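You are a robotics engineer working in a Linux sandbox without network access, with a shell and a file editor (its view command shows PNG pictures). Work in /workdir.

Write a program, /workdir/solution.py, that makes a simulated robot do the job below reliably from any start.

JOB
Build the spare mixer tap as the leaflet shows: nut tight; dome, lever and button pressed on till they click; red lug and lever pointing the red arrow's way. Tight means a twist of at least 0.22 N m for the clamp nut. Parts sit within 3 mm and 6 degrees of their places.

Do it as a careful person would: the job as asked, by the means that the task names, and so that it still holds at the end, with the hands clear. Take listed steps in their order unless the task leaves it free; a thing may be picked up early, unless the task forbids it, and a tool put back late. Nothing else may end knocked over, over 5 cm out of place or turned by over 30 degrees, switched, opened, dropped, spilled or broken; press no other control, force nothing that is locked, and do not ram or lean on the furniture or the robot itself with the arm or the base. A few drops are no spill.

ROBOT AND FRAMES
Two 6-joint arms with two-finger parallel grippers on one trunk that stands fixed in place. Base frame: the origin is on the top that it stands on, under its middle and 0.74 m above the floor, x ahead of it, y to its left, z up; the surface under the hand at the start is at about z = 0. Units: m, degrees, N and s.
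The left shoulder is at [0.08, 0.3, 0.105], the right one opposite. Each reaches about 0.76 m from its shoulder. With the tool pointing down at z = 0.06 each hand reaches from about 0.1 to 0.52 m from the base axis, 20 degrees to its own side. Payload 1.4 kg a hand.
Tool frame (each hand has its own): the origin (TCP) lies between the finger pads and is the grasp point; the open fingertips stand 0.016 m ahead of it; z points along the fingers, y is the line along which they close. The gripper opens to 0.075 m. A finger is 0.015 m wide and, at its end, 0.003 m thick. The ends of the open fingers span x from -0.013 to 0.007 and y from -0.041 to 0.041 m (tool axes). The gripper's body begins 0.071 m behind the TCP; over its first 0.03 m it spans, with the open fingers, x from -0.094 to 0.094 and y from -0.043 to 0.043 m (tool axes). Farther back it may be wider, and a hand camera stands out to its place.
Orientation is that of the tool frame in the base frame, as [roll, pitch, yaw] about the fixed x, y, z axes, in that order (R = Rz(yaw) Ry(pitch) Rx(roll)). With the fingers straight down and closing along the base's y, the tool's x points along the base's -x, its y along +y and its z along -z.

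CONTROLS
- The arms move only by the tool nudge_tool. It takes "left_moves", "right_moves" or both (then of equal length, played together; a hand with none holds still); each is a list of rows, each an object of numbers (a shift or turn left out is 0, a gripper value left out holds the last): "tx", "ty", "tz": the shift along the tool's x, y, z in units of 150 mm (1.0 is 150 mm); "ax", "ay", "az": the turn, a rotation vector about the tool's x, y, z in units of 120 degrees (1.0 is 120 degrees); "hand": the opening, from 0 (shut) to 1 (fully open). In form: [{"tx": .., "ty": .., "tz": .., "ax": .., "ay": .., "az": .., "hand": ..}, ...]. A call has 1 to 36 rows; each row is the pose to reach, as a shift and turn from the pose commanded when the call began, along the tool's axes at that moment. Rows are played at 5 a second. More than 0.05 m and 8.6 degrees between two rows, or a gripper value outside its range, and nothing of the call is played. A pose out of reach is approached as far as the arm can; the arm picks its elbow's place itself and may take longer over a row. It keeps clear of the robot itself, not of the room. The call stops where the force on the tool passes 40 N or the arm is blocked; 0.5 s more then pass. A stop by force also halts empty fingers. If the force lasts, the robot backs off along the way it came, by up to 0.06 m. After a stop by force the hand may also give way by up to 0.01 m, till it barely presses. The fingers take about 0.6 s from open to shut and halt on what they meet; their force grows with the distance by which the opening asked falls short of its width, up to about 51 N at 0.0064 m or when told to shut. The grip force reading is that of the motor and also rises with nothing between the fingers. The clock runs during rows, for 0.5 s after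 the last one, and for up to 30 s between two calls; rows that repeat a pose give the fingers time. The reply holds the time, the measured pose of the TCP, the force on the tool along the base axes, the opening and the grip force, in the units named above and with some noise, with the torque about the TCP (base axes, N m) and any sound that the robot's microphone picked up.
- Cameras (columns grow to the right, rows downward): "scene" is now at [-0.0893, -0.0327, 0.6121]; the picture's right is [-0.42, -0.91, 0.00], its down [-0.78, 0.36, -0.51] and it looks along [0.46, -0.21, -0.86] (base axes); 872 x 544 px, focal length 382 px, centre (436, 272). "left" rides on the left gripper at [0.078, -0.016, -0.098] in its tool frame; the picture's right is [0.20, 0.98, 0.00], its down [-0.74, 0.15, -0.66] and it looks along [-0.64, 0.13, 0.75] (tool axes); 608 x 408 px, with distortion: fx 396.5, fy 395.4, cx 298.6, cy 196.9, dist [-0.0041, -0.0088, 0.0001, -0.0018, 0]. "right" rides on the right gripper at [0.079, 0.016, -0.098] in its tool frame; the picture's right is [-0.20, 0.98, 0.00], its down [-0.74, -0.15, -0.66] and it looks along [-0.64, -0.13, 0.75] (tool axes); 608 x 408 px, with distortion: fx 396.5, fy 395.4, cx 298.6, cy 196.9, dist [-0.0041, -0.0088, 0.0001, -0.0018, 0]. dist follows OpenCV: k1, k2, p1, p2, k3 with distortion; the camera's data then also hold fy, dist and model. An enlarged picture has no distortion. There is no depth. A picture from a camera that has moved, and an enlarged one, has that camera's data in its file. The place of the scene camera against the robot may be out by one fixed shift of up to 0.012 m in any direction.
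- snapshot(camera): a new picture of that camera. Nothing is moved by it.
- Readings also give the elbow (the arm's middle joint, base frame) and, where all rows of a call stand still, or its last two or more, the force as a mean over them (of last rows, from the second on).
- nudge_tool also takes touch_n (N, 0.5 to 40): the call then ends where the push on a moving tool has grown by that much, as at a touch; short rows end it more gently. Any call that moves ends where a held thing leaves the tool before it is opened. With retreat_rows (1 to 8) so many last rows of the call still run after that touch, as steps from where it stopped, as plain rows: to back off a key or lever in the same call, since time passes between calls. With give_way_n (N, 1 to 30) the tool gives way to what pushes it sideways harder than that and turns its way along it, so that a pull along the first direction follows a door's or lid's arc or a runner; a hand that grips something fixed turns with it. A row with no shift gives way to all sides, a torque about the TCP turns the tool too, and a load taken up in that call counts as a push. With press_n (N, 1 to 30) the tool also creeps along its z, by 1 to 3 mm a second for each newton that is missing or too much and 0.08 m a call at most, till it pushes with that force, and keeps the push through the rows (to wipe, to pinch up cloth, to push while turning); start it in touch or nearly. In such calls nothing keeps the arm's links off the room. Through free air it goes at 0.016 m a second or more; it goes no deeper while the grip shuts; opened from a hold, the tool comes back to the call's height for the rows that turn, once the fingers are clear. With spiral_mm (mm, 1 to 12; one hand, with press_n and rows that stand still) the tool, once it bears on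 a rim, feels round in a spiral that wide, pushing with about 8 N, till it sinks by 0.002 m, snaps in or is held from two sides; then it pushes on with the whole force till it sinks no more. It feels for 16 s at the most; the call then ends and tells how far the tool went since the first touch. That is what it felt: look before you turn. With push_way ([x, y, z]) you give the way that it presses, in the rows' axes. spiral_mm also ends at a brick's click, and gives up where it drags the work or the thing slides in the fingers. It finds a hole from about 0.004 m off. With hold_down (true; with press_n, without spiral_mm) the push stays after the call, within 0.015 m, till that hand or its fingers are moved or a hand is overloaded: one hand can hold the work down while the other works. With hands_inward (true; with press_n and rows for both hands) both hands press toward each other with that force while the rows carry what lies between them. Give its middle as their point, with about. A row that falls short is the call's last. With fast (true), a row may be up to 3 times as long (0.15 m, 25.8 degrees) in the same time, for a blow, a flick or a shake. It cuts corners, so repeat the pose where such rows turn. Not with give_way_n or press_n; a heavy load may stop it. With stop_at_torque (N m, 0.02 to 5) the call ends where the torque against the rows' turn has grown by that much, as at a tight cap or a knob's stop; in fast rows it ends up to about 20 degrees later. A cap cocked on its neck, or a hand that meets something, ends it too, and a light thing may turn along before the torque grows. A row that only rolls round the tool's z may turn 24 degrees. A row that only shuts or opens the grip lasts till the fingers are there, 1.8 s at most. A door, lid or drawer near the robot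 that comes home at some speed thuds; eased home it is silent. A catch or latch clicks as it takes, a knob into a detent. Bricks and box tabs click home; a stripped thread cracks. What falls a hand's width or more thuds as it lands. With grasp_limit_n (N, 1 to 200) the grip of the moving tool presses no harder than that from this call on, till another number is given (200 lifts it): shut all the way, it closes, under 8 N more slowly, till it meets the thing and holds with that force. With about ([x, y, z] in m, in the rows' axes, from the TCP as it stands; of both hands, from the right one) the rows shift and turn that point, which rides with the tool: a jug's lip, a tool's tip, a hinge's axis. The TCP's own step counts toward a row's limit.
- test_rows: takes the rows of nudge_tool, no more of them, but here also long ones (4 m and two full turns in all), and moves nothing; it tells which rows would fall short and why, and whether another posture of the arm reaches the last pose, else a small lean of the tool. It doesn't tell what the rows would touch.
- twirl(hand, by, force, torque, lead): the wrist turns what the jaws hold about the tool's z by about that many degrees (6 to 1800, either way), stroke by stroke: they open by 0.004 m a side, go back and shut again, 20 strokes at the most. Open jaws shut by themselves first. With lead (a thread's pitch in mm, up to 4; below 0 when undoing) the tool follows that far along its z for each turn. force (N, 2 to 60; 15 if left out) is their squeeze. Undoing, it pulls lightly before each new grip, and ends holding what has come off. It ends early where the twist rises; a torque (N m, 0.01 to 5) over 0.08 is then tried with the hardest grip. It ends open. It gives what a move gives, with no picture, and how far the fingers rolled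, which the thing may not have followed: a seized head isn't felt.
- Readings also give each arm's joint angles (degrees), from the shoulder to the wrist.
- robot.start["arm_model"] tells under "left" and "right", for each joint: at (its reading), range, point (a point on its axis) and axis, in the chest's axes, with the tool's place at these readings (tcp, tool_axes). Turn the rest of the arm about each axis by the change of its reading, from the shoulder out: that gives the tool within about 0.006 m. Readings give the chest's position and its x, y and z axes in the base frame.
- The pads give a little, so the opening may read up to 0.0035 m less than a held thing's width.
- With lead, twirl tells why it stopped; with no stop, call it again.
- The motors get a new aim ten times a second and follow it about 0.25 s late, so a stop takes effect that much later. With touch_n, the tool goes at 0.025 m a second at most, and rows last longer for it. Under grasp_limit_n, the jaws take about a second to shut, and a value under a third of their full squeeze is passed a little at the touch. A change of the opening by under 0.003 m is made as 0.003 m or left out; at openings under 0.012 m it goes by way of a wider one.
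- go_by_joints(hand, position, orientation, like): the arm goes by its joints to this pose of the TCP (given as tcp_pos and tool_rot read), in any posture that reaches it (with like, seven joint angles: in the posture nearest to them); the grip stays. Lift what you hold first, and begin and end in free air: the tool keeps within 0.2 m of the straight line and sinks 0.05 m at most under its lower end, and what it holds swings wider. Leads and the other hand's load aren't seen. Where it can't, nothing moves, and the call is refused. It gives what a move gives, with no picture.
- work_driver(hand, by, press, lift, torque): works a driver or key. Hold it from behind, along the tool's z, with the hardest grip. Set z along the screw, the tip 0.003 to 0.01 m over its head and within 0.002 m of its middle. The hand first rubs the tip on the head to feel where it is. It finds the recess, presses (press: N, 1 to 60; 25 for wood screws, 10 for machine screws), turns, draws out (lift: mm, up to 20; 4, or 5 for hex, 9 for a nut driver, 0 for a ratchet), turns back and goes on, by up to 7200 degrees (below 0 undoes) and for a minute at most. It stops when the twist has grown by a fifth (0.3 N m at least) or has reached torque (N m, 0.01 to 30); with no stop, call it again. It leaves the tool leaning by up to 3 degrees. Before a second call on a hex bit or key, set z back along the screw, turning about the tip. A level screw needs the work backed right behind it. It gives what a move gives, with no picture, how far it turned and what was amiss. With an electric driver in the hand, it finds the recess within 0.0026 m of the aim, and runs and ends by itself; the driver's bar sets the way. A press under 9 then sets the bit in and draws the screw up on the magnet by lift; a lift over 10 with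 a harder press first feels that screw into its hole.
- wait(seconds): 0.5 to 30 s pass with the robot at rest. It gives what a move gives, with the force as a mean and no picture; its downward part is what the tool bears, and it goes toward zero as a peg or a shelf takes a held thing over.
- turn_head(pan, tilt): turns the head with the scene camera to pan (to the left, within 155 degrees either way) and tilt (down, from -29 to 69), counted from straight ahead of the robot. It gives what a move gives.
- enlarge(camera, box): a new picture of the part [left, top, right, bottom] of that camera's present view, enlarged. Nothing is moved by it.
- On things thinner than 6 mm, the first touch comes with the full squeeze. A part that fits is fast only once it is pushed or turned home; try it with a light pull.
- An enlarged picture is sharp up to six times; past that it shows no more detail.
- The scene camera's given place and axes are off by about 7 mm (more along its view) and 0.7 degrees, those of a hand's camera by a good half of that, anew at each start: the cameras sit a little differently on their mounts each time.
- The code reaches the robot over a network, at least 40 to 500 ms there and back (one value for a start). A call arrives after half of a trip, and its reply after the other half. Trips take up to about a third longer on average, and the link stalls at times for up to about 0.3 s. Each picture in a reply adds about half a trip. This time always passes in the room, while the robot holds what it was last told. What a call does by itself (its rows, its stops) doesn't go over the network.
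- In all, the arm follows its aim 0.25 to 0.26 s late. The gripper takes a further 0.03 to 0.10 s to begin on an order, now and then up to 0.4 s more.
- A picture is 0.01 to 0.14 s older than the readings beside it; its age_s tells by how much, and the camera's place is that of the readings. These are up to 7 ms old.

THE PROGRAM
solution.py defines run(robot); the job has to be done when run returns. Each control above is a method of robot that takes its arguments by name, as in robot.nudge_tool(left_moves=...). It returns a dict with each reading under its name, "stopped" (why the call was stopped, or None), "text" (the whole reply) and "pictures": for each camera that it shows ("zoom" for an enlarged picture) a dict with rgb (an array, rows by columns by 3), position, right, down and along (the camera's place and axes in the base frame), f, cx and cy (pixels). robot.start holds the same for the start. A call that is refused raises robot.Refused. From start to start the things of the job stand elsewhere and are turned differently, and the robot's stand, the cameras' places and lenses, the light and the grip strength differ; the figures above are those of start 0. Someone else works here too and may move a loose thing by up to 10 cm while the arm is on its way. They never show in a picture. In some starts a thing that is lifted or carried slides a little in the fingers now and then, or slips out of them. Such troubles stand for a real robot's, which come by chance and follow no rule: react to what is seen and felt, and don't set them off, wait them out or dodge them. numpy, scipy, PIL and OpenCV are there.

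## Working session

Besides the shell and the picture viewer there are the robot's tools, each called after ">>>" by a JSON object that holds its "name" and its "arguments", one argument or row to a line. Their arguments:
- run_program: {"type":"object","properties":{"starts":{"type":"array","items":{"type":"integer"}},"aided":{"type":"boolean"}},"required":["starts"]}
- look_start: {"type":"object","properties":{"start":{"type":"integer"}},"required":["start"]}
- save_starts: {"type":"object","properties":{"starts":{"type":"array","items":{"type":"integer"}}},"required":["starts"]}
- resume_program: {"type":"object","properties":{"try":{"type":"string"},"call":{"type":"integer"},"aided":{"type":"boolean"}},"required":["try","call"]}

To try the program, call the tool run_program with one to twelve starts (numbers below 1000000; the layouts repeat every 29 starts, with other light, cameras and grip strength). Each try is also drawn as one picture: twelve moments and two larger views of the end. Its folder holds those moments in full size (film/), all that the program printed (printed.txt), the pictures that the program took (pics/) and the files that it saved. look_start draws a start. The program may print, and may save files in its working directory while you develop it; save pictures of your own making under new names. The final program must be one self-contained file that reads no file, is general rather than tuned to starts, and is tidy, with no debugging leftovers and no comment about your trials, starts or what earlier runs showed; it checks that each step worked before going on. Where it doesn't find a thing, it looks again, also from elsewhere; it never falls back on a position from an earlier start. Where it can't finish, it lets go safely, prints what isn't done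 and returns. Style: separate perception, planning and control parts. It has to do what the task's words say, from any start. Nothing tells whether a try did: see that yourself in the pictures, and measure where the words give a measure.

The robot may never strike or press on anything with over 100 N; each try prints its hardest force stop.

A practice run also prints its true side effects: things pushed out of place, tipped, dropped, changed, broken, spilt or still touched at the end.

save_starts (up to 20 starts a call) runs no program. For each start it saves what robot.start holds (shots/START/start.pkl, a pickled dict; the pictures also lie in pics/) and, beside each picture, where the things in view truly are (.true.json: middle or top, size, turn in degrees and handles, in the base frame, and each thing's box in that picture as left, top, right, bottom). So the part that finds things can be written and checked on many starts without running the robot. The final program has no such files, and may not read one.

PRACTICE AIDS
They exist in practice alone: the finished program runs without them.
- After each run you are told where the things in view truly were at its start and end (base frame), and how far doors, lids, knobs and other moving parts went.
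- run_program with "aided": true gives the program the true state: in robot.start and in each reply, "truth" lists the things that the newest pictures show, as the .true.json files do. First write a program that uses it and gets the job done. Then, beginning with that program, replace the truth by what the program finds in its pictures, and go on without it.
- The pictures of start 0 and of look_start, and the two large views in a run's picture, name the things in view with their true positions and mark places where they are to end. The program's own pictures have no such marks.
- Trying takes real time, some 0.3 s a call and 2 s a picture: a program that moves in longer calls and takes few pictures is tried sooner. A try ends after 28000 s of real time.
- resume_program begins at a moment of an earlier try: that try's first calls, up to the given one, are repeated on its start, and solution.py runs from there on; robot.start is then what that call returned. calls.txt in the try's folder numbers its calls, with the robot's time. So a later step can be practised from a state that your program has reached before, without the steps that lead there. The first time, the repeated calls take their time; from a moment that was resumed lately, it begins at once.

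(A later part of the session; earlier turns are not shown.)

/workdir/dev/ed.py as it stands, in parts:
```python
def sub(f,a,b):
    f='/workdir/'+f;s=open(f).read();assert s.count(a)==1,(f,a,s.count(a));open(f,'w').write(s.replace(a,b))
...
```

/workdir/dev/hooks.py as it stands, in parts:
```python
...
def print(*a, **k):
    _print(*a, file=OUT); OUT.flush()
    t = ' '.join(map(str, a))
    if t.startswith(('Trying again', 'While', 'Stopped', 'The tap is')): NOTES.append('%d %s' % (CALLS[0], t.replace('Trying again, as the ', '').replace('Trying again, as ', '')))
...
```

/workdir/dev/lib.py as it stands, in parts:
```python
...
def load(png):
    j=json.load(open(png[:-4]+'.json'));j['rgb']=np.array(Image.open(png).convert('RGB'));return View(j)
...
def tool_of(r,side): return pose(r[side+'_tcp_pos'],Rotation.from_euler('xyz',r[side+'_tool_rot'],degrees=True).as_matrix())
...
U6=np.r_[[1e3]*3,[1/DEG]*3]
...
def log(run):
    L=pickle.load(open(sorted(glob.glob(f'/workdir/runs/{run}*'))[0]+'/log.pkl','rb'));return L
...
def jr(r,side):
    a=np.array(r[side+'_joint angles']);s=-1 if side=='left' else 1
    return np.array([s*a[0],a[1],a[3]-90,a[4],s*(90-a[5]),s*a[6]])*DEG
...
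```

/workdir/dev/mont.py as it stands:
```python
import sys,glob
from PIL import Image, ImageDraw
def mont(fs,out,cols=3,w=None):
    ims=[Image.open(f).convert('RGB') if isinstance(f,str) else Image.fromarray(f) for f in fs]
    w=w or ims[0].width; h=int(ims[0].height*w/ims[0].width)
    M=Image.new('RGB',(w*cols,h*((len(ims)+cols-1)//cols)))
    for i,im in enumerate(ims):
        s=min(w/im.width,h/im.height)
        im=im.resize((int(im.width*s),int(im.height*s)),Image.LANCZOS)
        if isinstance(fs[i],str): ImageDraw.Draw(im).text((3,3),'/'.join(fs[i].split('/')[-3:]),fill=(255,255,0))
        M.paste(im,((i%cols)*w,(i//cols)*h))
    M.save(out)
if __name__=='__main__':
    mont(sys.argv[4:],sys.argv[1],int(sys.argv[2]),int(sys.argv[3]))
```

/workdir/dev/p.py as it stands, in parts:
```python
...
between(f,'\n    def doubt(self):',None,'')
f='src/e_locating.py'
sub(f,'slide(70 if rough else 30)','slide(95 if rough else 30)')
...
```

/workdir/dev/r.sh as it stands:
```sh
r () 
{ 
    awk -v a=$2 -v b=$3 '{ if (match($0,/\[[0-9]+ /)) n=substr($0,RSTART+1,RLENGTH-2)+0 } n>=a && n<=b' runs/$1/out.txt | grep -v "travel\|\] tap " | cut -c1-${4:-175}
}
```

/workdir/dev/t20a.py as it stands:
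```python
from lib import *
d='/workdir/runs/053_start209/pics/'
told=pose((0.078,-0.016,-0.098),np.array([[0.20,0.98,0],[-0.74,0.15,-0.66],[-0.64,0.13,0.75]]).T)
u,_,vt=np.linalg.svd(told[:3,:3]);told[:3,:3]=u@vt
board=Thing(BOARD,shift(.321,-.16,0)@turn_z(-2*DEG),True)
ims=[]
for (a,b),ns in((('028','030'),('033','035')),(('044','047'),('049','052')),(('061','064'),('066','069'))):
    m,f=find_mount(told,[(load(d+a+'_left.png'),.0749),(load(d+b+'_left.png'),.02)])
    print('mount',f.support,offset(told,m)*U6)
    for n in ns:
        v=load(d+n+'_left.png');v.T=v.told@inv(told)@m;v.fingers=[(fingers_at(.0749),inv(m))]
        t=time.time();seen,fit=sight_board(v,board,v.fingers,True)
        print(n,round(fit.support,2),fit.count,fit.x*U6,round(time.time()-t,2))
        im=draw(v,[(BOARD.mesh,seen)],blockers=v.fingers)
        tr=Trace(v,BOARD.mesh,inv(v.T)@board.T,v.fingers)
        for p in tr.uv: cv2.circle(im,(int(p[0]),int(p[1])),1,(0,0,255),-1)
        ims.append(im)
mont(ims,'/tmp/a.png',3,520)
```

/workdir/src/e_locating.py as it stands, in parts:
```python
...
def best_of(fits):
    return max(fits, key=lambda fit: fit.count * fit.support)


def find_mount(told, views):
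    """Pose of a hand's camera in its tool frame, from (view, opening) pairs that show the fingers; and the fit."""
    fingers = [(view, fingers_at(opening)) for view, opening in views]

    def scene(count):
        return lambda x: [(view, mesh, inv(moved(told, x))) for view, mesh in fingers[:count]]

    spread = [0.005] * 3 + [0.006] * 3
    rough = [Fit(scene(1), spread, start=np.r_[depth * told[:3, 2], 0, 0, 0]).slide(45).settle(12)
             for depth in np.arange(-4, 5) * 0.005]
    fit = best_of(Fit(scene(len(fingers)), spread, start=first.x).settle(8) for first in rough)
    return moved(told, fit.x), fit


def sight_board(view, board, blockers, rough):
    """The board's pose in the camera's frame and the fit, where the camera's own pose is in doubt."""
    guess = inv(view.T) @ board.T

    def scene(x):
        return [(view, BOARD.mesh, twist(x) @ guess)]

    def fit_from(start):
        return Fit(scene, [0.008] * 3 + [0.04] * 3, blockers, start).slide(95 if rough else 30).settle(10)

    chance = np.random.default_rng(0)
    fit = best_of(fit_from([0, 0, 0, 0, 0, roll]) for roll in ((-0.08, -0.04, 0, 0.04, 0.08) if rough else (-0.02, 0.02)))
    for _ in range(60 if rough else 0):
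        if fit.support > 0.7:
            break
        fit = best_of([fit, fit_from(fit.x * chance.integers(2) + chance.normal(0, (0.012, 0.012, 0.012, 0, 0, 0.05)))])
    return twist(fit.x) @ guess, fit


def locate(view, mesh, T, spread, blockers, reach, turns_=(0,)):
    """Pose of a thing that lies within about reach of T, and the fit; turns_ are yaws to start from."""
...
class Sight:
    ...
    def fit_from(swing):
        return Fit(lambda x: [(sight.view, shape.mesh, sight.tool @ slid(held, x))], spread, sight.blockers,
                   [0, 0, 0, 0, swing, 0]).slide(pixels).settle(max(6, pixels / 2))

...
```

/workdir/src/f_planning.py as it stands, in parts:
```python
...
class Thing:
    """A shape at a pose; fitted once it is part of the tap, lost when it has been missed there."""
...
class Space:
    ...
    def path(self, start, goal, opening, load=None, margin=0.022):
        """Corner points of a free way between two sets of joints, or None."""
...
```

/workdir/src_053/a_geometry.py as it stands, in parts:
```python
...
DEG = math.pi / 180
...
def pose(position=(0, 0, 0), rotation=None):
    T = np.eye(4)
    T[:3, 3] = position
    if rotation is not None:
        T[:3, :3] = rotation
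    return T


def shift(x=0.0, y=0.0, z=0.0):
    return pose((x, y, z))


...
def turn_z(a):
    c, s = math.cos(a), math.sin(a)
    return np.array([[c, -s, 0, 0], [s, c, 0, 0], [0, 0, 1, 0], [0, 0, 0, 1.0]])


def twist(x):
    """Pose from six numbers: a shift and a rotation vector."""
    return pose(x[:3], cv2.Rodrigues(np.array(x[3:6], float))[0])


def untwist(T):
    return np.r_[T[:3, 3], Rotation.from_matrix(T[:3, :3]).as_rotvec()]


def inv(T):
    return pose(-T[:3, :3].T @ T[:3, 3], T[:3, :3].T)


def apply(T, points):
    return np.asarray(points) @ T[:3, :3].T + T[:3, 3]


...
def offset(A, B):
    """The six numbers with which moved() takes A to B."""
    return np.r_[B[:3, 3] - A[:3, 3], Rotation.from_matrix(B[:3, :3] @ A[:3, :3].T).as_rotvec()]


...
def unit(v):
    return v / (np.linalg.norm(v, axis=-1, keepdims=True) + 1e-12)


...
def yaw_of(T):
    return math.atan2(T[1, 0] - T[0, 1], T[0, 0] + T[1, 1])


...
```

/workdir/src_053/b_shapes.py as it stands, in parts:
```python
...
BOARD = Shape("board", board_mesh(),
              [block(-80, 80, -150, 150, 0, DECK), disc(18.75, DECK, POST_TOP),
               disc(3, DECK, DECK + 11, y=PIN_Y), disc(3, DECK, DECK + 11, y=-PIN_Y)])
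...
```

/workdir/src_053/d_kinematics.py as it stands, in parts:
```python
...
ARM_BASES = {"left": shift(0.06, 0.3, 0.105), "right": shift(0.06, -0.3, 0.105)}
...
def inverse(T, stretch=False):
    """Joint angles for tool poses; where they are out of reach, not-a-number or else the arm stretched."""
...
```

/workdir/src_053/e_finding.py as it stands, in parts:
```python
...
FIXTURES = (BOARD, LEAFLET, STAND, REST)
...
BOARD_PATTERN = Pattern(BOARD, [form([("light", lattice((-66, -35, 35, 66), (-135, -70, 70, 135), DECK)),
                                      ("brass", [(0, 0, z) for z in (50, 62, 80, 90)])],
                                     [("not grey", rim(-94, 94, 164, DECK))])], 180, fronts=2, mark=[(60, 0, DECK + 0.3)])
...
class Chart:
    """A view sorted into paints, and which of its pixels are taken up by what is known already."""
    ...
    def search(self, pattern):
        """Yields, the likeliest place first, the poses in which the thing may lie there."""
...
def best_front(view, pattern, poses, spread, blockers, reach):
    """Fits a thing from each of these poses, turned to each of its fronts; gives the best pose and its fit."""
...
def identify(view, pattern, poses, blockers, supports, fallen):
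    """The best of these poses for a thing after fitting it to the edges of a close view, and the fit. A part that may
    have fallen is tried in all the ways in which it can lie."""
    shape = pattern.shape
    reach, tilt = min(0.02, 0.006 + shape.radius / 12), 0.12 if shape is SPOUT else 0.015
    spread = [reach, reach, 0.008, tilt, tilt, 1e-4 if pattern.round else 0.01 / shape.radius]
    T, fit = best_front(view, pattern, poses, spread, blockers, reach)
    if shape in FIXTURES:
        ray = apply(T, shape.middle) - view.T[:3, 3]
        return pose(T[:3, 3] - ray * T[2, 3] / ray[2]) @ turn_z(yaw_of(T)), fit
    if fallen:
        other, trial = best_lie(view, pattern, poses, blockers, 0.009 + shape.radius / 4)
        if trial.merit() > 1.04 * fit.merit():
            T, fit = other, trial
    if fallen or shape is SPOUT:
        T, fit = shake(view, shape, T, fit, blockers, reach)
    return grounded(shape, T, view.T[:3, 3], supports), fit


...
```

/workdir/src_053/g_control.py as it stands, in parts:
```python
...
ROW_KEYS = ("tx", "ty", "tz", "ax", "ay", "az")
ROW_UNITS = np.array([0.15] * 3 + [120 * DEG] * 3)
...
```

```bash
cd /workdir && . dev/r.sh && r 054_start205 375 392 330; ls runs/054_start212/ | head -30 | tr '\n' ' '; ls runs/054_start212/pics | grep png | head -30 | tr '\n' ' '
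```

```text
   [375 602s] push 18 miss [-4.1  -1.56 -4.28 -0.42  1.24 -0.53] F [-1.1  1.2 14.6] M [ 0.   -0.05  0.  ] op 50.0 59.7
  [376 603.1] None heard: snap
   [376 603s] push 22 miss [-5.   -2.22 -5.92 -0.44  1.54 -0.56] F [ 1.4  1.  18.8] M [-0.23 -0.06 -0.12] op 50.0 60.0
   [379 607s] fingers miss [0.1  0.2  0.12 0.08 0.02 0.06] F [0.6 0.6 0. ] M [0.   0.03 0.02] op 66.0 0.0
[382 612s] ontap dome 0.64 195 [  0.1    0.01 115.29  -0.39   0.02 -90.56]
== [383 612s] lever [  93.47 -141.72   -0.02] left 4.6  None
[386 619s] front lever 0.93 341 [  90.75 -146.59    1.13] 12 0 [-2.72 -4.87  1.15 -0.17  0.12 -0.79]
  [387 620.4] None left hand out of reach, approached as far as the arm can: row 4 (row 4: the arm would meet the robot's body; short by 0.008 m and 0.0 degrees)
Trying again, as the left arm was stopped: out of reach.
   [389 622s] fingers miss [-0.85 -0.61  0.07  0.07 -0.1   0.2 ] F [-0.2 -0.3 -0.4] M [-0.03  0.02 -0.02] op 68.0 0.0
calls.txt film film.png fit_005_front.jpg fit_008_front.jpg fit_011_front.jpg fit_014_front.jpg fit_017_front.jpg fit_020_front.jpg fit_023_front.jpg fit_026_front.jpg fit_029_front.jpg fit_031_board.jpg fit_034_board.jpg fit_035_front.jpg fit_036_front.jpg fit_037_front.jpg fit_038_front.jpg fit_039_front.jpg fit_040_front.jpg fit_041_front.jpg fit_042_front.jpg fit_043_front.jpg fit_044_front.jpg fit_045_front.jpg fit_046_front.jpg fit_047_front.jpg fit_054_board.jpg fit_056_board.jpg fit_058_board.jpg 000_left.png 000_right.png 000_scene.png 006_scene.png 007_zoom.png 009_scene.png 010_zoom.png 012_scene.png 013_zoom.png 015_scene.png 016_zoom.png 018_scene.png 019_zoom.png 021_scene.png 022_zoom.png 024_scene.png 025_zoom.png 027_scene.png 028_zoom.png 030_scene.png 031_zoom.png 032_scene.png 033_zoom.png 035_scene.png 036_zoom.png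 037_zoom.png 038_zoom.png 039_zoom.png 040_zoom.png 042_zoom.png 
```

```bash
cd /workdir && python - <<'E'
import cv2,numpy as np
d='runs/054_start212/'
n=['pics/006_scene.png','fit_005_front.jpg','fit_008_front.jpg','fit_011_front.jpg']
im=[cv2.resize(cv2.imread(d+x),(780,487)) for x in n]
cv2.imwrite('/tmp/a.png',np.vstack([np.hstack(im[:2]),np.hstack(im[2:])]))
E
```

```text
(no output)
```

View /tmp/a.png

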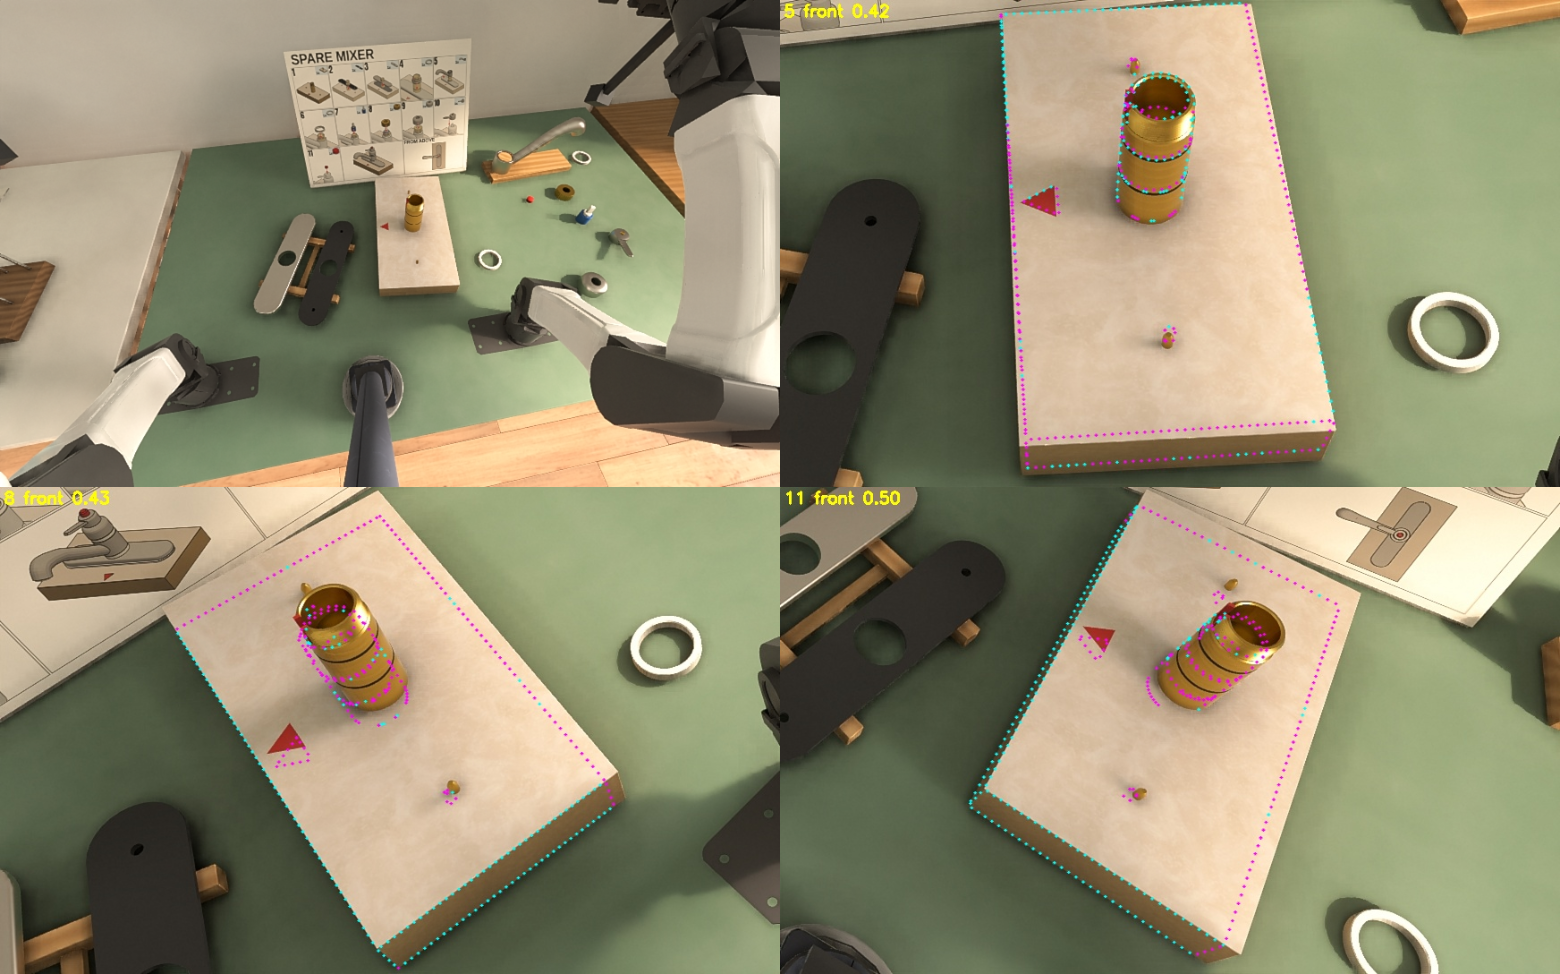

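```bash
cd /workdir && . dev/r.sh && r 054_start212 31 75 200 | head -48; cd dev; cat > t20b.py <<'E'
from lib import *
d='/workdir/runs/054_start212/pics/'
B=shift(.312,-.134,0)@turn_z(83*DEG)
for n in('007','010','013'):
    v=load(d+n+'_zoom.png');res=[]
    for z in np.arange(-5,6)*.01:
        ray=unit(v.T[:3,3]-apply(B,BOARD.middle))
        T,f=locate(v,BOARD.mesh,pose(z*ray)@B,[.02,.02,.008,.015,.015,.06],[],.02)
        res.append((round(f.support,2),round(z*1e3),(offset(B,T)*U6).round(1)))
    print(n,[(r[0],r[1]) for r in res],max(res,key=lambda r:r[0])[2])
E
python t20b.py
```

```text
[31 44s] board 0.50 186 [ 5.05 -6.53 -9.59 -0.14 -0.48  0.34]
[34 49s] board 0.95 342 [ -8.88   0.86 -24.32   0.43   0.29  -0.24]
[35 49s] front leaflet 0.80 398 [ 598.44 -125.83    0.81] -3 1 [ 4.44  4.17  0.81 -0.96  0.05 -2.95]
[36 49s] front spout stand 0.76 303 [ 480.1  -420.88   -0.48] -87 0 [ 3.1  -3.88 -0.48 -0.25  0.04  3.25]
[37 49s] front plate rest 0.48 212 [271.5   97.49  -1.44] 68 0 [-1.5  -0.51 -1.44 -0.24 -0.07  0.72]
[38 49s] front deck plate 0.95 379 [290.1  141.27  10.01] 68 1 [11.1   1.27 -3.99 -0.81 -0.24  0.47]
[39 49s] front gasket 0.78 325 [253.64  54.39  13.7 ] 68 0 [-4.36  1.39 -0.3   0.16 -0.15  0.76]
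[40 49s] front spout 0.89 298 [ 474.28 -415.17   20.72] -86 2 [-5.35  5.3   6.72  1.88 -0.07  0.37]
[41 49s] front clamp nut 0.92 343 [ 369.47 -550.49    5.99] -0 0 [-2.53  5.51  5.99  0.11  0.16 -0.  ]
[42 49s] front cartridge 0.85 260 [ 286.83 -556.71    2.47] -12 0 [  0.39  -3.71   2.47  -0.13   0.09 -12.33]
[43 49s] front button 0.99 138 [ 372.27 -464.01   -3.39] -0 0 [ 0.27 -1.01 -3.39 -0.02 -0.02 -0.  ]
[44 49s] front lever 0.93 333 [ 226.29 -616.96   -4.4 ] 157 0 [ 0.61 -0.44 -4.4   0.27  0.24  6.99]
[45 49s] front dome 0.77 275 [ 124.37 -490.19   -4.56] 0 1 [ 1.37 -0.19 -4.56  0.01 -0.52  0.  ]
[46 49s] front bearing ring 0.81 326 [ 484.07 -661.7     7.33] 0 0 [-7.93  8.3   7.33 -0.21 -0.29  0.  ]
[47 49s] front bearing ring 0.78 318 [ 213.88 -293.09   11.55] -0 0 [-5.12  4.91 11.55  0.14  0.16 -0.  ]
== survey [47 49s] lack [] 586 83
   [49 72s] fingers miss [-0.51 -0.7  -1.02 -0.08  0.1  -0.36] F [-0.4 -0.3  0.1] M [-0.02 -0.02  0.01] op 74.9 0.0
   [51 74s] fingers miss [-0.61 -0.3  -1.22 -0.08  0.2  -0.26] F [-0.2  0.4  0. ] M [ 0.    0.   -0.01] op 20.3 0.1
[52 74s] mount 0.65 [ 2.62  3.26  0.63  0.26  0.3  -0.44]
[54 80s] board 0.88 154 [ 4.25 -2.07 -7.86  0.36 -0.98 -0.45]
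[56 85s] board 0.92 179 [ 1.8   6.59  1.23 -0.4  -0.09 -0.35]
[58 89s] board 0.88 225 [ 1.35  0.86 -0.74  0.09  0.12 -0.07]
[60 93s] board 0.90 218 [-2.74  0.88  0.98  0.14  0.18 -0.03]
[62 96s] board 0.91 241 [-1.4  -0.01  0.67  0.06  0.01 -0.11]
[66 104s] front board 0.94 346 [ 315.09 -140.95   -0.05] 83 0 [-0.12  0.01 -0.05 -0.    0.09 -0.02]
   [68 110s] fingers miss [ 1.19  0.5   1.48  0.25 -0.   -0.23] F [0.2 0.4 0. ] M [ 0.03 -0.01  0.02] op 74.9 0.1
   [70 112s] fingers miss [ 0.99  0.3  -1.12  0.25  0.7   0.07] F [ 0.3  0.6 -0.6] M [-0.03 -0.02  0.02] op 19.8 0.1
[71 112s] mount 0.58 [ 6.03 -0.31 -4.92 -0.02  0.26  0.41]
[73 117s] board 0.91 248 [ 8.03 -0.21  2.89 -1.43  0.94  2.  ]
[75 121s] board 0.93 277 [ 3.3  -2.26 -1.53  0.49  0.09  0.38]
007 [(0.43, -50), (0.45, -40), (0.47, -30), (0.43, -20), (0.45, -10), (0.45, 0), (0.94, 10), (0.93, 20), (0.94, 30), (0.94, 40), (0.95, 50)] [-6.5  1.2 33.5  0.2 -0.2  0.2]
010 [(0.36, -50), (0.45, -40), (0.42, -30), (0.43, -20), (0.46, -10), (0.43, 0), (0.93, 10), (0.93, 20), (0.93, 30), (0.92, 40), (0.92, 50)] [-3.2  3.8 34.  -0.  -0.3  0.3]
013 [(0.51, -50), (0.51, -40), (0.48, -30), (0.51, -20), (0.49, -10), (0.51, 0), (0.92, 10), (0.92, 20), (0.92, 30), (0.92, 40), (0.92, 50)] [-8.8 -3.4 31.4  0.2 -0.1  0.2]
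```

```bash
cd /workdir && python - <<'E'
import sys
sys.path.insert(0,'dev')
from ed import *
f='src/e_finding.py'
sub(f,'''    if shape in FIXTURES:
        ray = apply(T, shape.middle) - view.T[:3, 3]
''','''    if shape is BOARD and fit.support < 0.7:
        along = view.T[:3, 2]
        others = [pose(depth * along) @ start for start in poses for depth in (-0.045, -0.02, 0, 0.02, 0.045)]
        T, fit = best_front(view, pattern, others, spread, blockers, reach)
    if shape in FIXTURES:
        ray = apply(T, shape.middle) - view.T[:3, 3]
''')
f='src/e_locating.py'
sub(f,'for _ in range(60 if rough else 0):','for _ in range(60 if rough else 20):')
sub(f,'''        fit = best_of([fit, fit_from(fit.x * chance.integers(2) + chance.normal(0, (0.012, 0.012, 0.012, 0, 0, 0.05)))])
''','''        scatter = (0.012, 0.012, 0.015, 0, 0, 0.05) if rough else (0.004, 0.004, 0.025, 0, 0, 0.01)
        fit = best_of([fit, fit_from(fit.x * chance.integers(2) + chance.normal(0, scatter))])
''')
E
cd dev; python t20a.py; cat > t20b.py <<'E'
from lib import *
d='/workdir/runs/054_start212/pics/'
for a,n in(('006','007'),('009','010'),('012','013')):
    ch=Chart(load(d+a+'_scene.png'));poses,_=next(ch.search(BOARD_PATTERN))
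    v=load(d+n+'_zoom.png')
    t=time.time();T,f=identify(v,BOARD_PATTERN,poses,[],[],False)
    seen,fit=sight_board(v,Thing(BOARD,T),[],False)
    print(n,round(f.support,2),T[:3,3],yaw_of(T)/DEG,round(fit.support,2),fit.x*U6,round(time.time()-t,1))
L=log('054_start204')
for e in L:
    if e['n'] in (171,173,174,175,186,188,189,190,191):
        r=e['r'];print(e['n'],r['right_joint angles'],r['right_tcp_pos'],r['right_force'],len(e['args'].get('right_moves',[])))
        if e['n'] in(174,189,191):
            print(np.array([[x[k] for k in ROW_KEYS] for x in e['args']['right_moves']])*ROW_UNITS*U6)
E
python t20b.py
```

```text
mount 0.6512096774193549 [-0.5085  1.2638  4.5318  0.337   0.4917 -0.7322]
033 0.93 231 [ 1.4181  9.6881 13.0094 -3.8101 -2.4644  6.6882] 0.21
035 0.92 178 [ 3.13    8.4036 12.9912 -3.6885 -2.525   6.813 ] 0.29
mount 0.6410748560460653 [0.3792 3.032  4.348  0.5738 0.3117 0.0107]
049 0.92 229 [ 2.8762  9.4542 12.8439 -3.8597 -3.0867  7.1011] 0.29
052 0.91 169 [ 5.1009  8.4776 12.7316 -3.7525 -3.2059  7.1506] 0.15
mount 0.6305609284332688 [-0.1637  2.4134  4.6498  0.5651  0.3183 -0.3344]
066 0.95 228 [ 2.203   9.5295 13.2289 -3.9271 -2.9319  6.8122] 0.16
069 0.94 226 [-13.0096   7.7668  -0.8823  -3.5374  -4.1046   0.4074] 0.13
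007 0.96 [ 0.3305 -0.1405  0.    ] 83.24198277743612 0.94 [ -1.3721   6.0581 -41.9685   0.2059  -0.1479   0.0992] 1.5
010 0.93 [ 0.3359 -0.1347  0.    ] 83.26953294785726 0.93 [ 19.3791   1.113  -39.3811   0.2037  -0.177    0.1252] 1.4
013 0.92 [ 0.3267 -0.1482  0.    ] 83.24272482317906 0.92 [-19.6597  -4.4462 -35.1584   0.1562  -0.1042   0.0705] 1.4
171 [57.0, 52.7, 0.0, 37.3, 14.9, 60.8, 11.1] [0.3511, 0.3119, 0.2284] [1.1, 2.3, -2.9] 4
173 [56.9, 53.5, 0.0, 34.7, 16.9, 60.0, 11.0] [0.3501, 0.3111, 0.2324] [-0.8, -1.0, -3.2] 2
174 [57.1, 53.4, 0.0, 40.9, 12.9, 60.6, 10.8] [0.3515, 0.3131, 0.1991] [0.4, -0.4, -2.0] 4
[[ 0.8702 -0.3245  0.3728 -0.0868 -0.4577 -0.2738]
 [ 2.5356 -0.4771  0.373  -0.1668 -0.899  -0.5346]
 [ 4.3092 -0.9449  0.6911 -0.1737 -0.9466 -0.5612]
 [ 4.3092 -0.9449  0.6911 -0.1737 -0.9466 -0.5612]]
175 [57.1, 53.4, 0.0, 40.9, 12.9, 60.6, 10.8] [0.3516, 0.3131, 0.1996] [0.1, 2.5, -2.5] 0
186 [57.5, 48.5, 0.0, 41.9, 12.2, 70.1, 15.2] [0.3663, 0.3051, 0.2478] [-0.9, -1.4, -3.2] 15
188 [57.7, 49.4, 0.0, 43.3, 11.3, 70.2, 14.7] [0.3655, 0.3088, 0.2286] [-3.7, -4.5, -5.6] 4
189 [57.8, 50.1, 0.0, 44.4, 12.7, 70.5, 14.8] [0.3645, 0.3068, 0.2075] [-0.2, -0.4, -3.0] 2
[[-0.6048 -0.3335 -0.8499  0.026  -0.2621 -0.3431]
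 [-0.6048 -0.3335 -0.8499  0.026  -0.2621 -0.3431]]
190 [57.7, 48.7, 0.0, 45.8, 10.4, 70.2, 14.8] [0.3648, 0.3066, 0.221] [3.8, 3.6, -1.4] 4
191 [57.7, 48.7, 0.0, 43.9, 13.9, 70.5, 14.7] [0.3624, 0.3028, 0.2231] [-0.2, -0.4, -3.1] 4
[[ -5.4389   1.8684  -1.4742  -0.1613  -0.5245  -0.2051]
 [-15.1993   5.2183  -4.251   -0.4505  -1.451   -0.5696]
 [-21.7066   7.4364  -6.1194  -0.6435  -2.0688  -0.8131]
 [-24.9625   8.5417  -7.0501  -0.7402  -2.3797  -0.9355]]
```

```bash
cd /workdir/dev && cat > t20c.py <<'E'
from lib import *
L=log('054_start204')
np.set_printoptions(precision=1,suppress=True,linewidth=200)
st={'right_tcp_pos':None}
aim=None
for e in L:
    if e['name']!='nudge_tool':continue
    rows=e['args'].get('right_moves');r=e['r'];m=tool_of(r,'right')
    if aim is None: aim=m;continue
    if rows:
        P=[aim@twist(np.array([x[k] for k in ROW_KEYS])*ROW_UNITS) for x in rows];aim=P[-1]
    if 150<=e['n']<=194:
        B=inv(ARM_BASES['right'])
        print(e['n'],'R' if rows else '-',len(rows or []),'t%.1f'%r['time_s'],'cmd z %.1f'%(aim[2,3]*1e3),'z %.1f'%(m[2,3]*1e3),'q',jr(r,'right')/DEG,'cmd-q',(inverse(B@aim,True)-inverse(B@m,True))/DEG,r['right_force'],r['right_moment'],'STOP' if r['stopped'] else '')
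    if r['stopped']:aim=m
E
python t20c.py
```

```text
150 R 2 t235.1 cmd z 45.3 z 49.1 q [21.6 25.7  8.5 14.7 12.  10. ] cmd-q [-0.   0.2  0.3 -0.2 -0.2 -0.2] [0.3, 0.1, 0.5] [0.01, 0.04, -0.02] 
151 R 1 t236.2 cmd z 45.3 z 48.9 q [21.6 25.7  8.5 14.8 11.8  9.8] cmd-q [-0.1  0.2  0.3 -0.1 -0.  -0. ] [-0.4, 0.6, 0.6] [-0.01, -0.01, -0.01] 
152 R 7 t238.3 cmd z 96.5 z 70.5 q [21.4 24.8  4.5 19.9 12.   9.6] cmd-q [ 0.  -2.  -0.6 -2.2  0.6  0.2] [0.3, 0.0, -3.9] [0.01, 0.01, 0.01] 
153 R 14 t242.2 cmd z 351.5 z 316.6 q [ 42.2  27.3 -35.   26.1  15.9   1.8] cmd-q [ 0.2 -0.6 -2.2 -3.2  0.1 -0.2] [-2.4, -2.5, -5.6] [0.0, 0.03, -0.06] 
154 R 13 t245.5 cmd z 283.9 z 246.4 q [ 58.5  51.7 -56.   19.4  23.4   8.6] cmd-q [ 0.3 -1.  -1.6 -3.6 -0.1  0.6] [0.5, 0.1, -2.9] [-0.06, -0.01, -0.01] 
156 R 4 t248.0 cmd z 271.5 z 235.1 q [ 57.1  55.2 -58.9  18.4  28.6  10.4] cmd-q [ 0.1 -1.9  0.1 -4.4  0.5  0.3] [-0.8, 0.8, -2.7] [-0.04, -0.01, -0.03] 
157 R 2 t249.1 cmd z 267.4 z 224.6 q [ 57.4  54.6 -56.3  17.6  28.5  10.4] cmd-q [ 0.1 -1.8 -1.2 -3.6  0.6  0.2] [1.2, 2.9, -1.7] [-0.06, 0.02, 0.03] 
158 R 2 t250.3 cmd z 273.8 z 241.5 q [ 57.3  54.5 -59.1  19.3  28.5  10.3] cmd-q [ 0.1 -1.7  0.4 -4.5  0.5  0.2] [-0.5, -1.2, -2.8] [-0.02, 0.02, -0.02] 
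159 - 0 t254.9 cmd z 273.8 z 241.5 q [ 57.3  54.5 -59.1  19.3  28.5  10.3] cmd-q [ 0.1 -1.7  0.4 -4.6  0.5  0.2] [-0.3, -1.1, -3.1] [0.0, 0.04, -0.05] 
162 R 2 t257.6 cmd z 275.2 z 234.1 q [ 57.1  54.5 -57.8  18.5  29.5  10.7] cmd-q [ 0.  -2.  -0.4 -4.1  0.7  0.5] [3.3, 4.2, -1.7] [-0.02, 0.01, -0.02] 
163 R 2 t258.8 cmd z 275.2 z 233.2 q [ 57.2  54.6 -57.8  18.5  29.4  10.7] cmd-q [-0.  -2.4  0.1 -4.5  0.7  0.5] [-0.5, 0.9, -3.6] [-0.02, -0.01, -0.04] 
166 R 2 t261.4 cmd z 276.5 z 234.6 q [ 57.2  54.4 -57.3  17.8  29.4  10.6] cmd-q [-0.  -2.2 -0.5 -3.8  0.4  0.4] [0.9, 2.3, -2.0] [-0.06, 0.01, -0.02] 
167 R 2 t262.5 cmd z 275.9 z 230.6 q [ 57.1  54.  -56.4  18.   29.2  10.8] cmd-q [-0.  -2.5 -0.3 -4.1  0.4  0.2] [0.5, 0.1, -3.1] [0.02, 0.01, 0.01] 
168 R 2 t263.6 cmd z 279.9 z 232.0 q [ 57.1  53.7 -55.8  17.4  29.2  10.5] cmd-q [-0.1 -2.2 -1.3 -3.5  0.5  0.2] [0.5, 1.3, -3.9] [0.0, 0.03, 0.03] 
171 R 4 t266.6 cmd z 274.9 z 228.4 q [ 57.   52.7 -52.7  14.9  29.2  11.1] cmd-q [-0.1 -1.5 -2.5 -2.9  1.   0.2] [1.1, 2.3, -2.9] [-0.08, -0.01, 0.0] 
172 R 2 t267.8 cmd z 276.8 z 242.2 q [ 57.   52.5 -54.8  16.2  29.6  10.9] cmd-q [-0.2 -0.7 -2.1 -2.8  1.   0.1] [-0.5, -1.4, -4.0] [0.0, 0.01, 0.0] 
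173 R 2 t268.9 cmd z 265.1 z 232.4 q [ 56.9  53.5 -55.3  16.9  30.   11. ] cmd-q [-0.1 -1.  -1.2 -3.5  0.6  0.1] [-0.8, -1.0, -3.2] [-0.06, 0.02, -0.03] 
174 R 4 t270.9 cmd z 260.6 z 199.1 q [ 57.1  53.4 -49.1  12.9  29.4  10.8] cmd-q [-0.2 -3.  -1.5 -4.5  1.1  0.3] [0.4, -0.4, -2.0] [-0.08, 0.01, 0.03] STOP
175 - 0 t271.8 cmd z 199.1 z 199.6 q [ 57.1  53.4 -49.1  12.9  29.4  10.8] cmd-q [ 0.  -0.   0.1 -0.1 -0.  -0. ] [0.1, 2.5, -2.5] [0.09, -0.02, 0.01] 
176 - 0 t275.6 cmd z 199.1 z 199.1 q [ 57.1  53.4 -49.1  12.9  29.4  10.7] cmd-q [ 0. -0.  0. -0. -0.  0.] [0.1, 1.4, -1.9] [0.1, -0.06, -0.04] 
177 R 4 t277.1 cmd z 240.8 z 204.6 q [ 56.9  53.1 -49.   12.1  29.9  10.9] cmd-q [ 0.1 -1.3 -1.3 -3.2  0.2  0.1] [2.3, 4.2, -2.7] [-0.1, 0.07, -0.03] 
178 R 4 t278.6 cmd z 268.6 z 236.8 q [ 56.7  55.9 -61.1  20.6  30.5  11.2] cmd-q [ 0.1 -1.1 -0.9 -3.8  0.1  0. ] [-1.6, -1.8, -4.0] [0.02, -0.03, -0.01] 
179 R 14 t282.1 cmd z 355.7 z 321.1 q [ 43.5  40.1 -48.7  18.9  25.8   9.7] cmd-q [ 0.4 -1.7 -0.4 -3.7 -0.7 -0.6] [2.6, 1.1, -2.1] [-0.05, 0.01, 0.02] 
180 R 13 t285.5 cmd z 491.7 z 454.4 q [ 10.4   0.  -16.2  15.6  14.8   5.8] cmd-q [ 1.8 -0.8 -2.1 -3.4 -2.3 -1.4] [3.1, 0.8, 0.2] [-0.06, 0.09, -0.01] 
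181 R 12 t288.6 cmd z 505.5 z 469.4 q [-23.3 -39.6  15.2  12.8   3.3   2.2] cmd-q [ 3.1 -1.3 -2.2 -3.2 -3.4 -2.4] [0.3, -0.4, -3.5] [0.0, 0.02, -0.02] 
185 R 15 t294.0 cmd z 442.9 z 408.1 q [ 26.8  13.8 -24.3  13.8  11.4   9.2] cmd-q [ 0.6 -0.7 -1.8 -3.3 -0.6 -0.9] [-0.3, 0.7, -3.7] [-0.02, 0.04, -0.02] 
186 R 15 t297.7 cmd z 276.8 z 247.8 q [ 57.5  48.5 -48.1  12.2  19.9  15.2] cmd-q [ 0.4  0.8 -3.8 -2.  -0.4 -0. ] [-0.9, -1.4, -3.2] [-0.01, 0.03, 0.0] 
188 R 4 t299.9 cmd z 266.9 z 228.6 q [ 57.7  49.4 -46.7  11.3  19.8  14.7] cmd-q [ 0.3 -0.9 -1.8 -3.6 -0.2 -0.1] [-3.7, -4.5, -5.6] [0.01, -0.02, -0.02] 
189 R 2 t301.5 cmd z 267.5 z 207.5 q [ 57.8  50.1 -45.6  12.7  19.5  14.8] cmd-q [ 0.3 -1.9 -2.3 -5.4 -0.1 -0.4] [-0.2, -0.4, -3.0] [-0.01, 0.02, 0.07] STOP
190 R 4 t303.2 cmd z 251.6 z 221.0 q [ 57.7  48.7 -44.2  10.4  19.8  14.8] cmd-q [ 0.1 -0.3 -2.4 -2.   0.3  0.3] [3.8, 3.6, -1.4] [-0.23, 0.1, 0.0] 
191 R 4 t305.2 cmd z 278.8 z 223.1 q [ 57.7  48.7 -46.1  13.9  19.5  14.7] cmd-q [-0.1 -1.1 -3.1 -4.9  0.7  0.4] [-0.2, -0.4, -3.1] [-0.11, 0.1, 0.01] STOP
192 R 4 t306.8 cmd z 267.0 z 243.5 q [ 57.6  47.9 -45.8  10.1  19.6  14.6] cmd-q [ 0.1 -0.8 -1.6 -0.4  0.5  0.3] [3.2, 6.3, -2.3] [-0.06, -0.01, 0.03] 
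193 R 5 t308.5 cmd z 300.8 z 287.0 q [ 57.4  46.8 -49.    8.7  19.8  14.6] cmd-q [ 0.2  0.3 -2.1 -0.1  0.2  0.2] [2.0, 3.3, -1.3] [-0.04, 0.01, -0.04] 
194 R 17 t313.1 cmd z 91.1 z 71.6 q [39.   7.2 35.2 -4.4 13.4 23. ] cmd-q [-0.9 -2.6 -1.9  4.3  0.  -1.4] [0.9, -0.3, -3.6] [-0.01, -0.02, -0.02] 
```

```bash
cd /workdir/dev && cat > t20d.py <<'E'
from lib import *
import re
M=[];H=[];A=[];seen=set()
for f in sorted(glob.glob('/workdir/runs/0[3-5]*_start*/out.txt')):
    st=f.split('start')[1].split('/')[0]
    if st in seen: continue
    t=open(f).read()
    ms=re.findall(r'mount (\S+) \[(.*?)\]',t)
    if not ms: continue
    seen.add(st)
    M+=[[int(st),float(a),*map(float,b.split())] for a,b in ms]
    ss=sorted(glob.glob(f[:-7]+'state_*.pkl'))
    if ss:
        s=pickle.load(open(ss[0],'rb'))
        if 'errors' in s['head']: H.append([int(st),*untwist(list(s['head']['errors'].values())[0])*U6])
        for k,(h,a) in s['hands'].items(): A.append(np.r_[a['x'][:6]*U6,a['x'][6:12]/DEG])
M,H,A=map(np.array,(M,H,A))
np.set_printoptions(precision=2,suppress=True)
print(len(seen),'mount sd',M[:,2:].std(0),'max',abs(M[:,2:]).max(0),'support',np.percentile(M[:,1],[0,5,25,50]))
print(M[np.argsort(M[:,1])[:8]])
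print('head sd',H[:,1:].std(0),'max',abs(H[:,1:]).max(0));print(np.sort(H[:,3])[[0,1,2,3,-4,-3,-2,-1]])
print('arm sd',A.std(0),'\nmax',abs(A).max(0))
E
python t20d.py
```

```text
110 mount sd [3.56 2.56 3.84 0.27 0.17 0.3 ] max [11.84  8.63 13.57  0.61  0.66  0.77] support [0.52 0.57 0.62 0.64]
[[116.     0.52  -0.79  -2.8    0.84  -0.4    0.11  -0.14]
 [182.     0.52  -2.27  -1.59  -4.34  -0.02   0.32   0.16]
 [167.     0.52 -11.84  -3.28   6.5   -0.04   0.02  -0.49]
 [163.     0.52  -3.11   0.43  -6.43   0.11   0.08  -0.36]
 [182.     0.55   1.98   0.62  -4.04  -0.17   0.29  -0.05]
 [110.     0.55  -1.05  -0.74   5.39  -0.02   0.19   0.02]
 [122.     0.56  -1.04   2.09   0.04  -0.41  -0.02  -0.13]
 [139.     0.56  -5.14  -3.14   0.71  -0.31   0.03  -0.12]]
head sd [5.36 5.04 8.81 0.4  0.34 0.23] max [16.52 13.78 27.02  1.01  0.87  0.58]
[-10.32 -10.18 -10.04  -8.9   24.93  25.08  26.54  27.02]
arm sd [13.29  6.53  1.81  0.52  0.36  0.55  0.    0.31  0.29  2.4   1.59  2.36] 
max [41.07 18.36  5.37  1.22  1.56  1.55  0.    1.11  1.    5.23  3.59  6.3 ]
```

```bash
cd /workdir && sed -i 's/for depth in np.arange(-4, 5) \* 0.005\]/for depth in np.arange(-5, 6) * 0.005]/' src/e_locating.py && grep -n "arange(-5, 6)" src/e_locating.py && python build.py dev/exp8.py
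```

```text
23:             for depth in np.arange(-5, 6) * 0.005]
3428 lines
```

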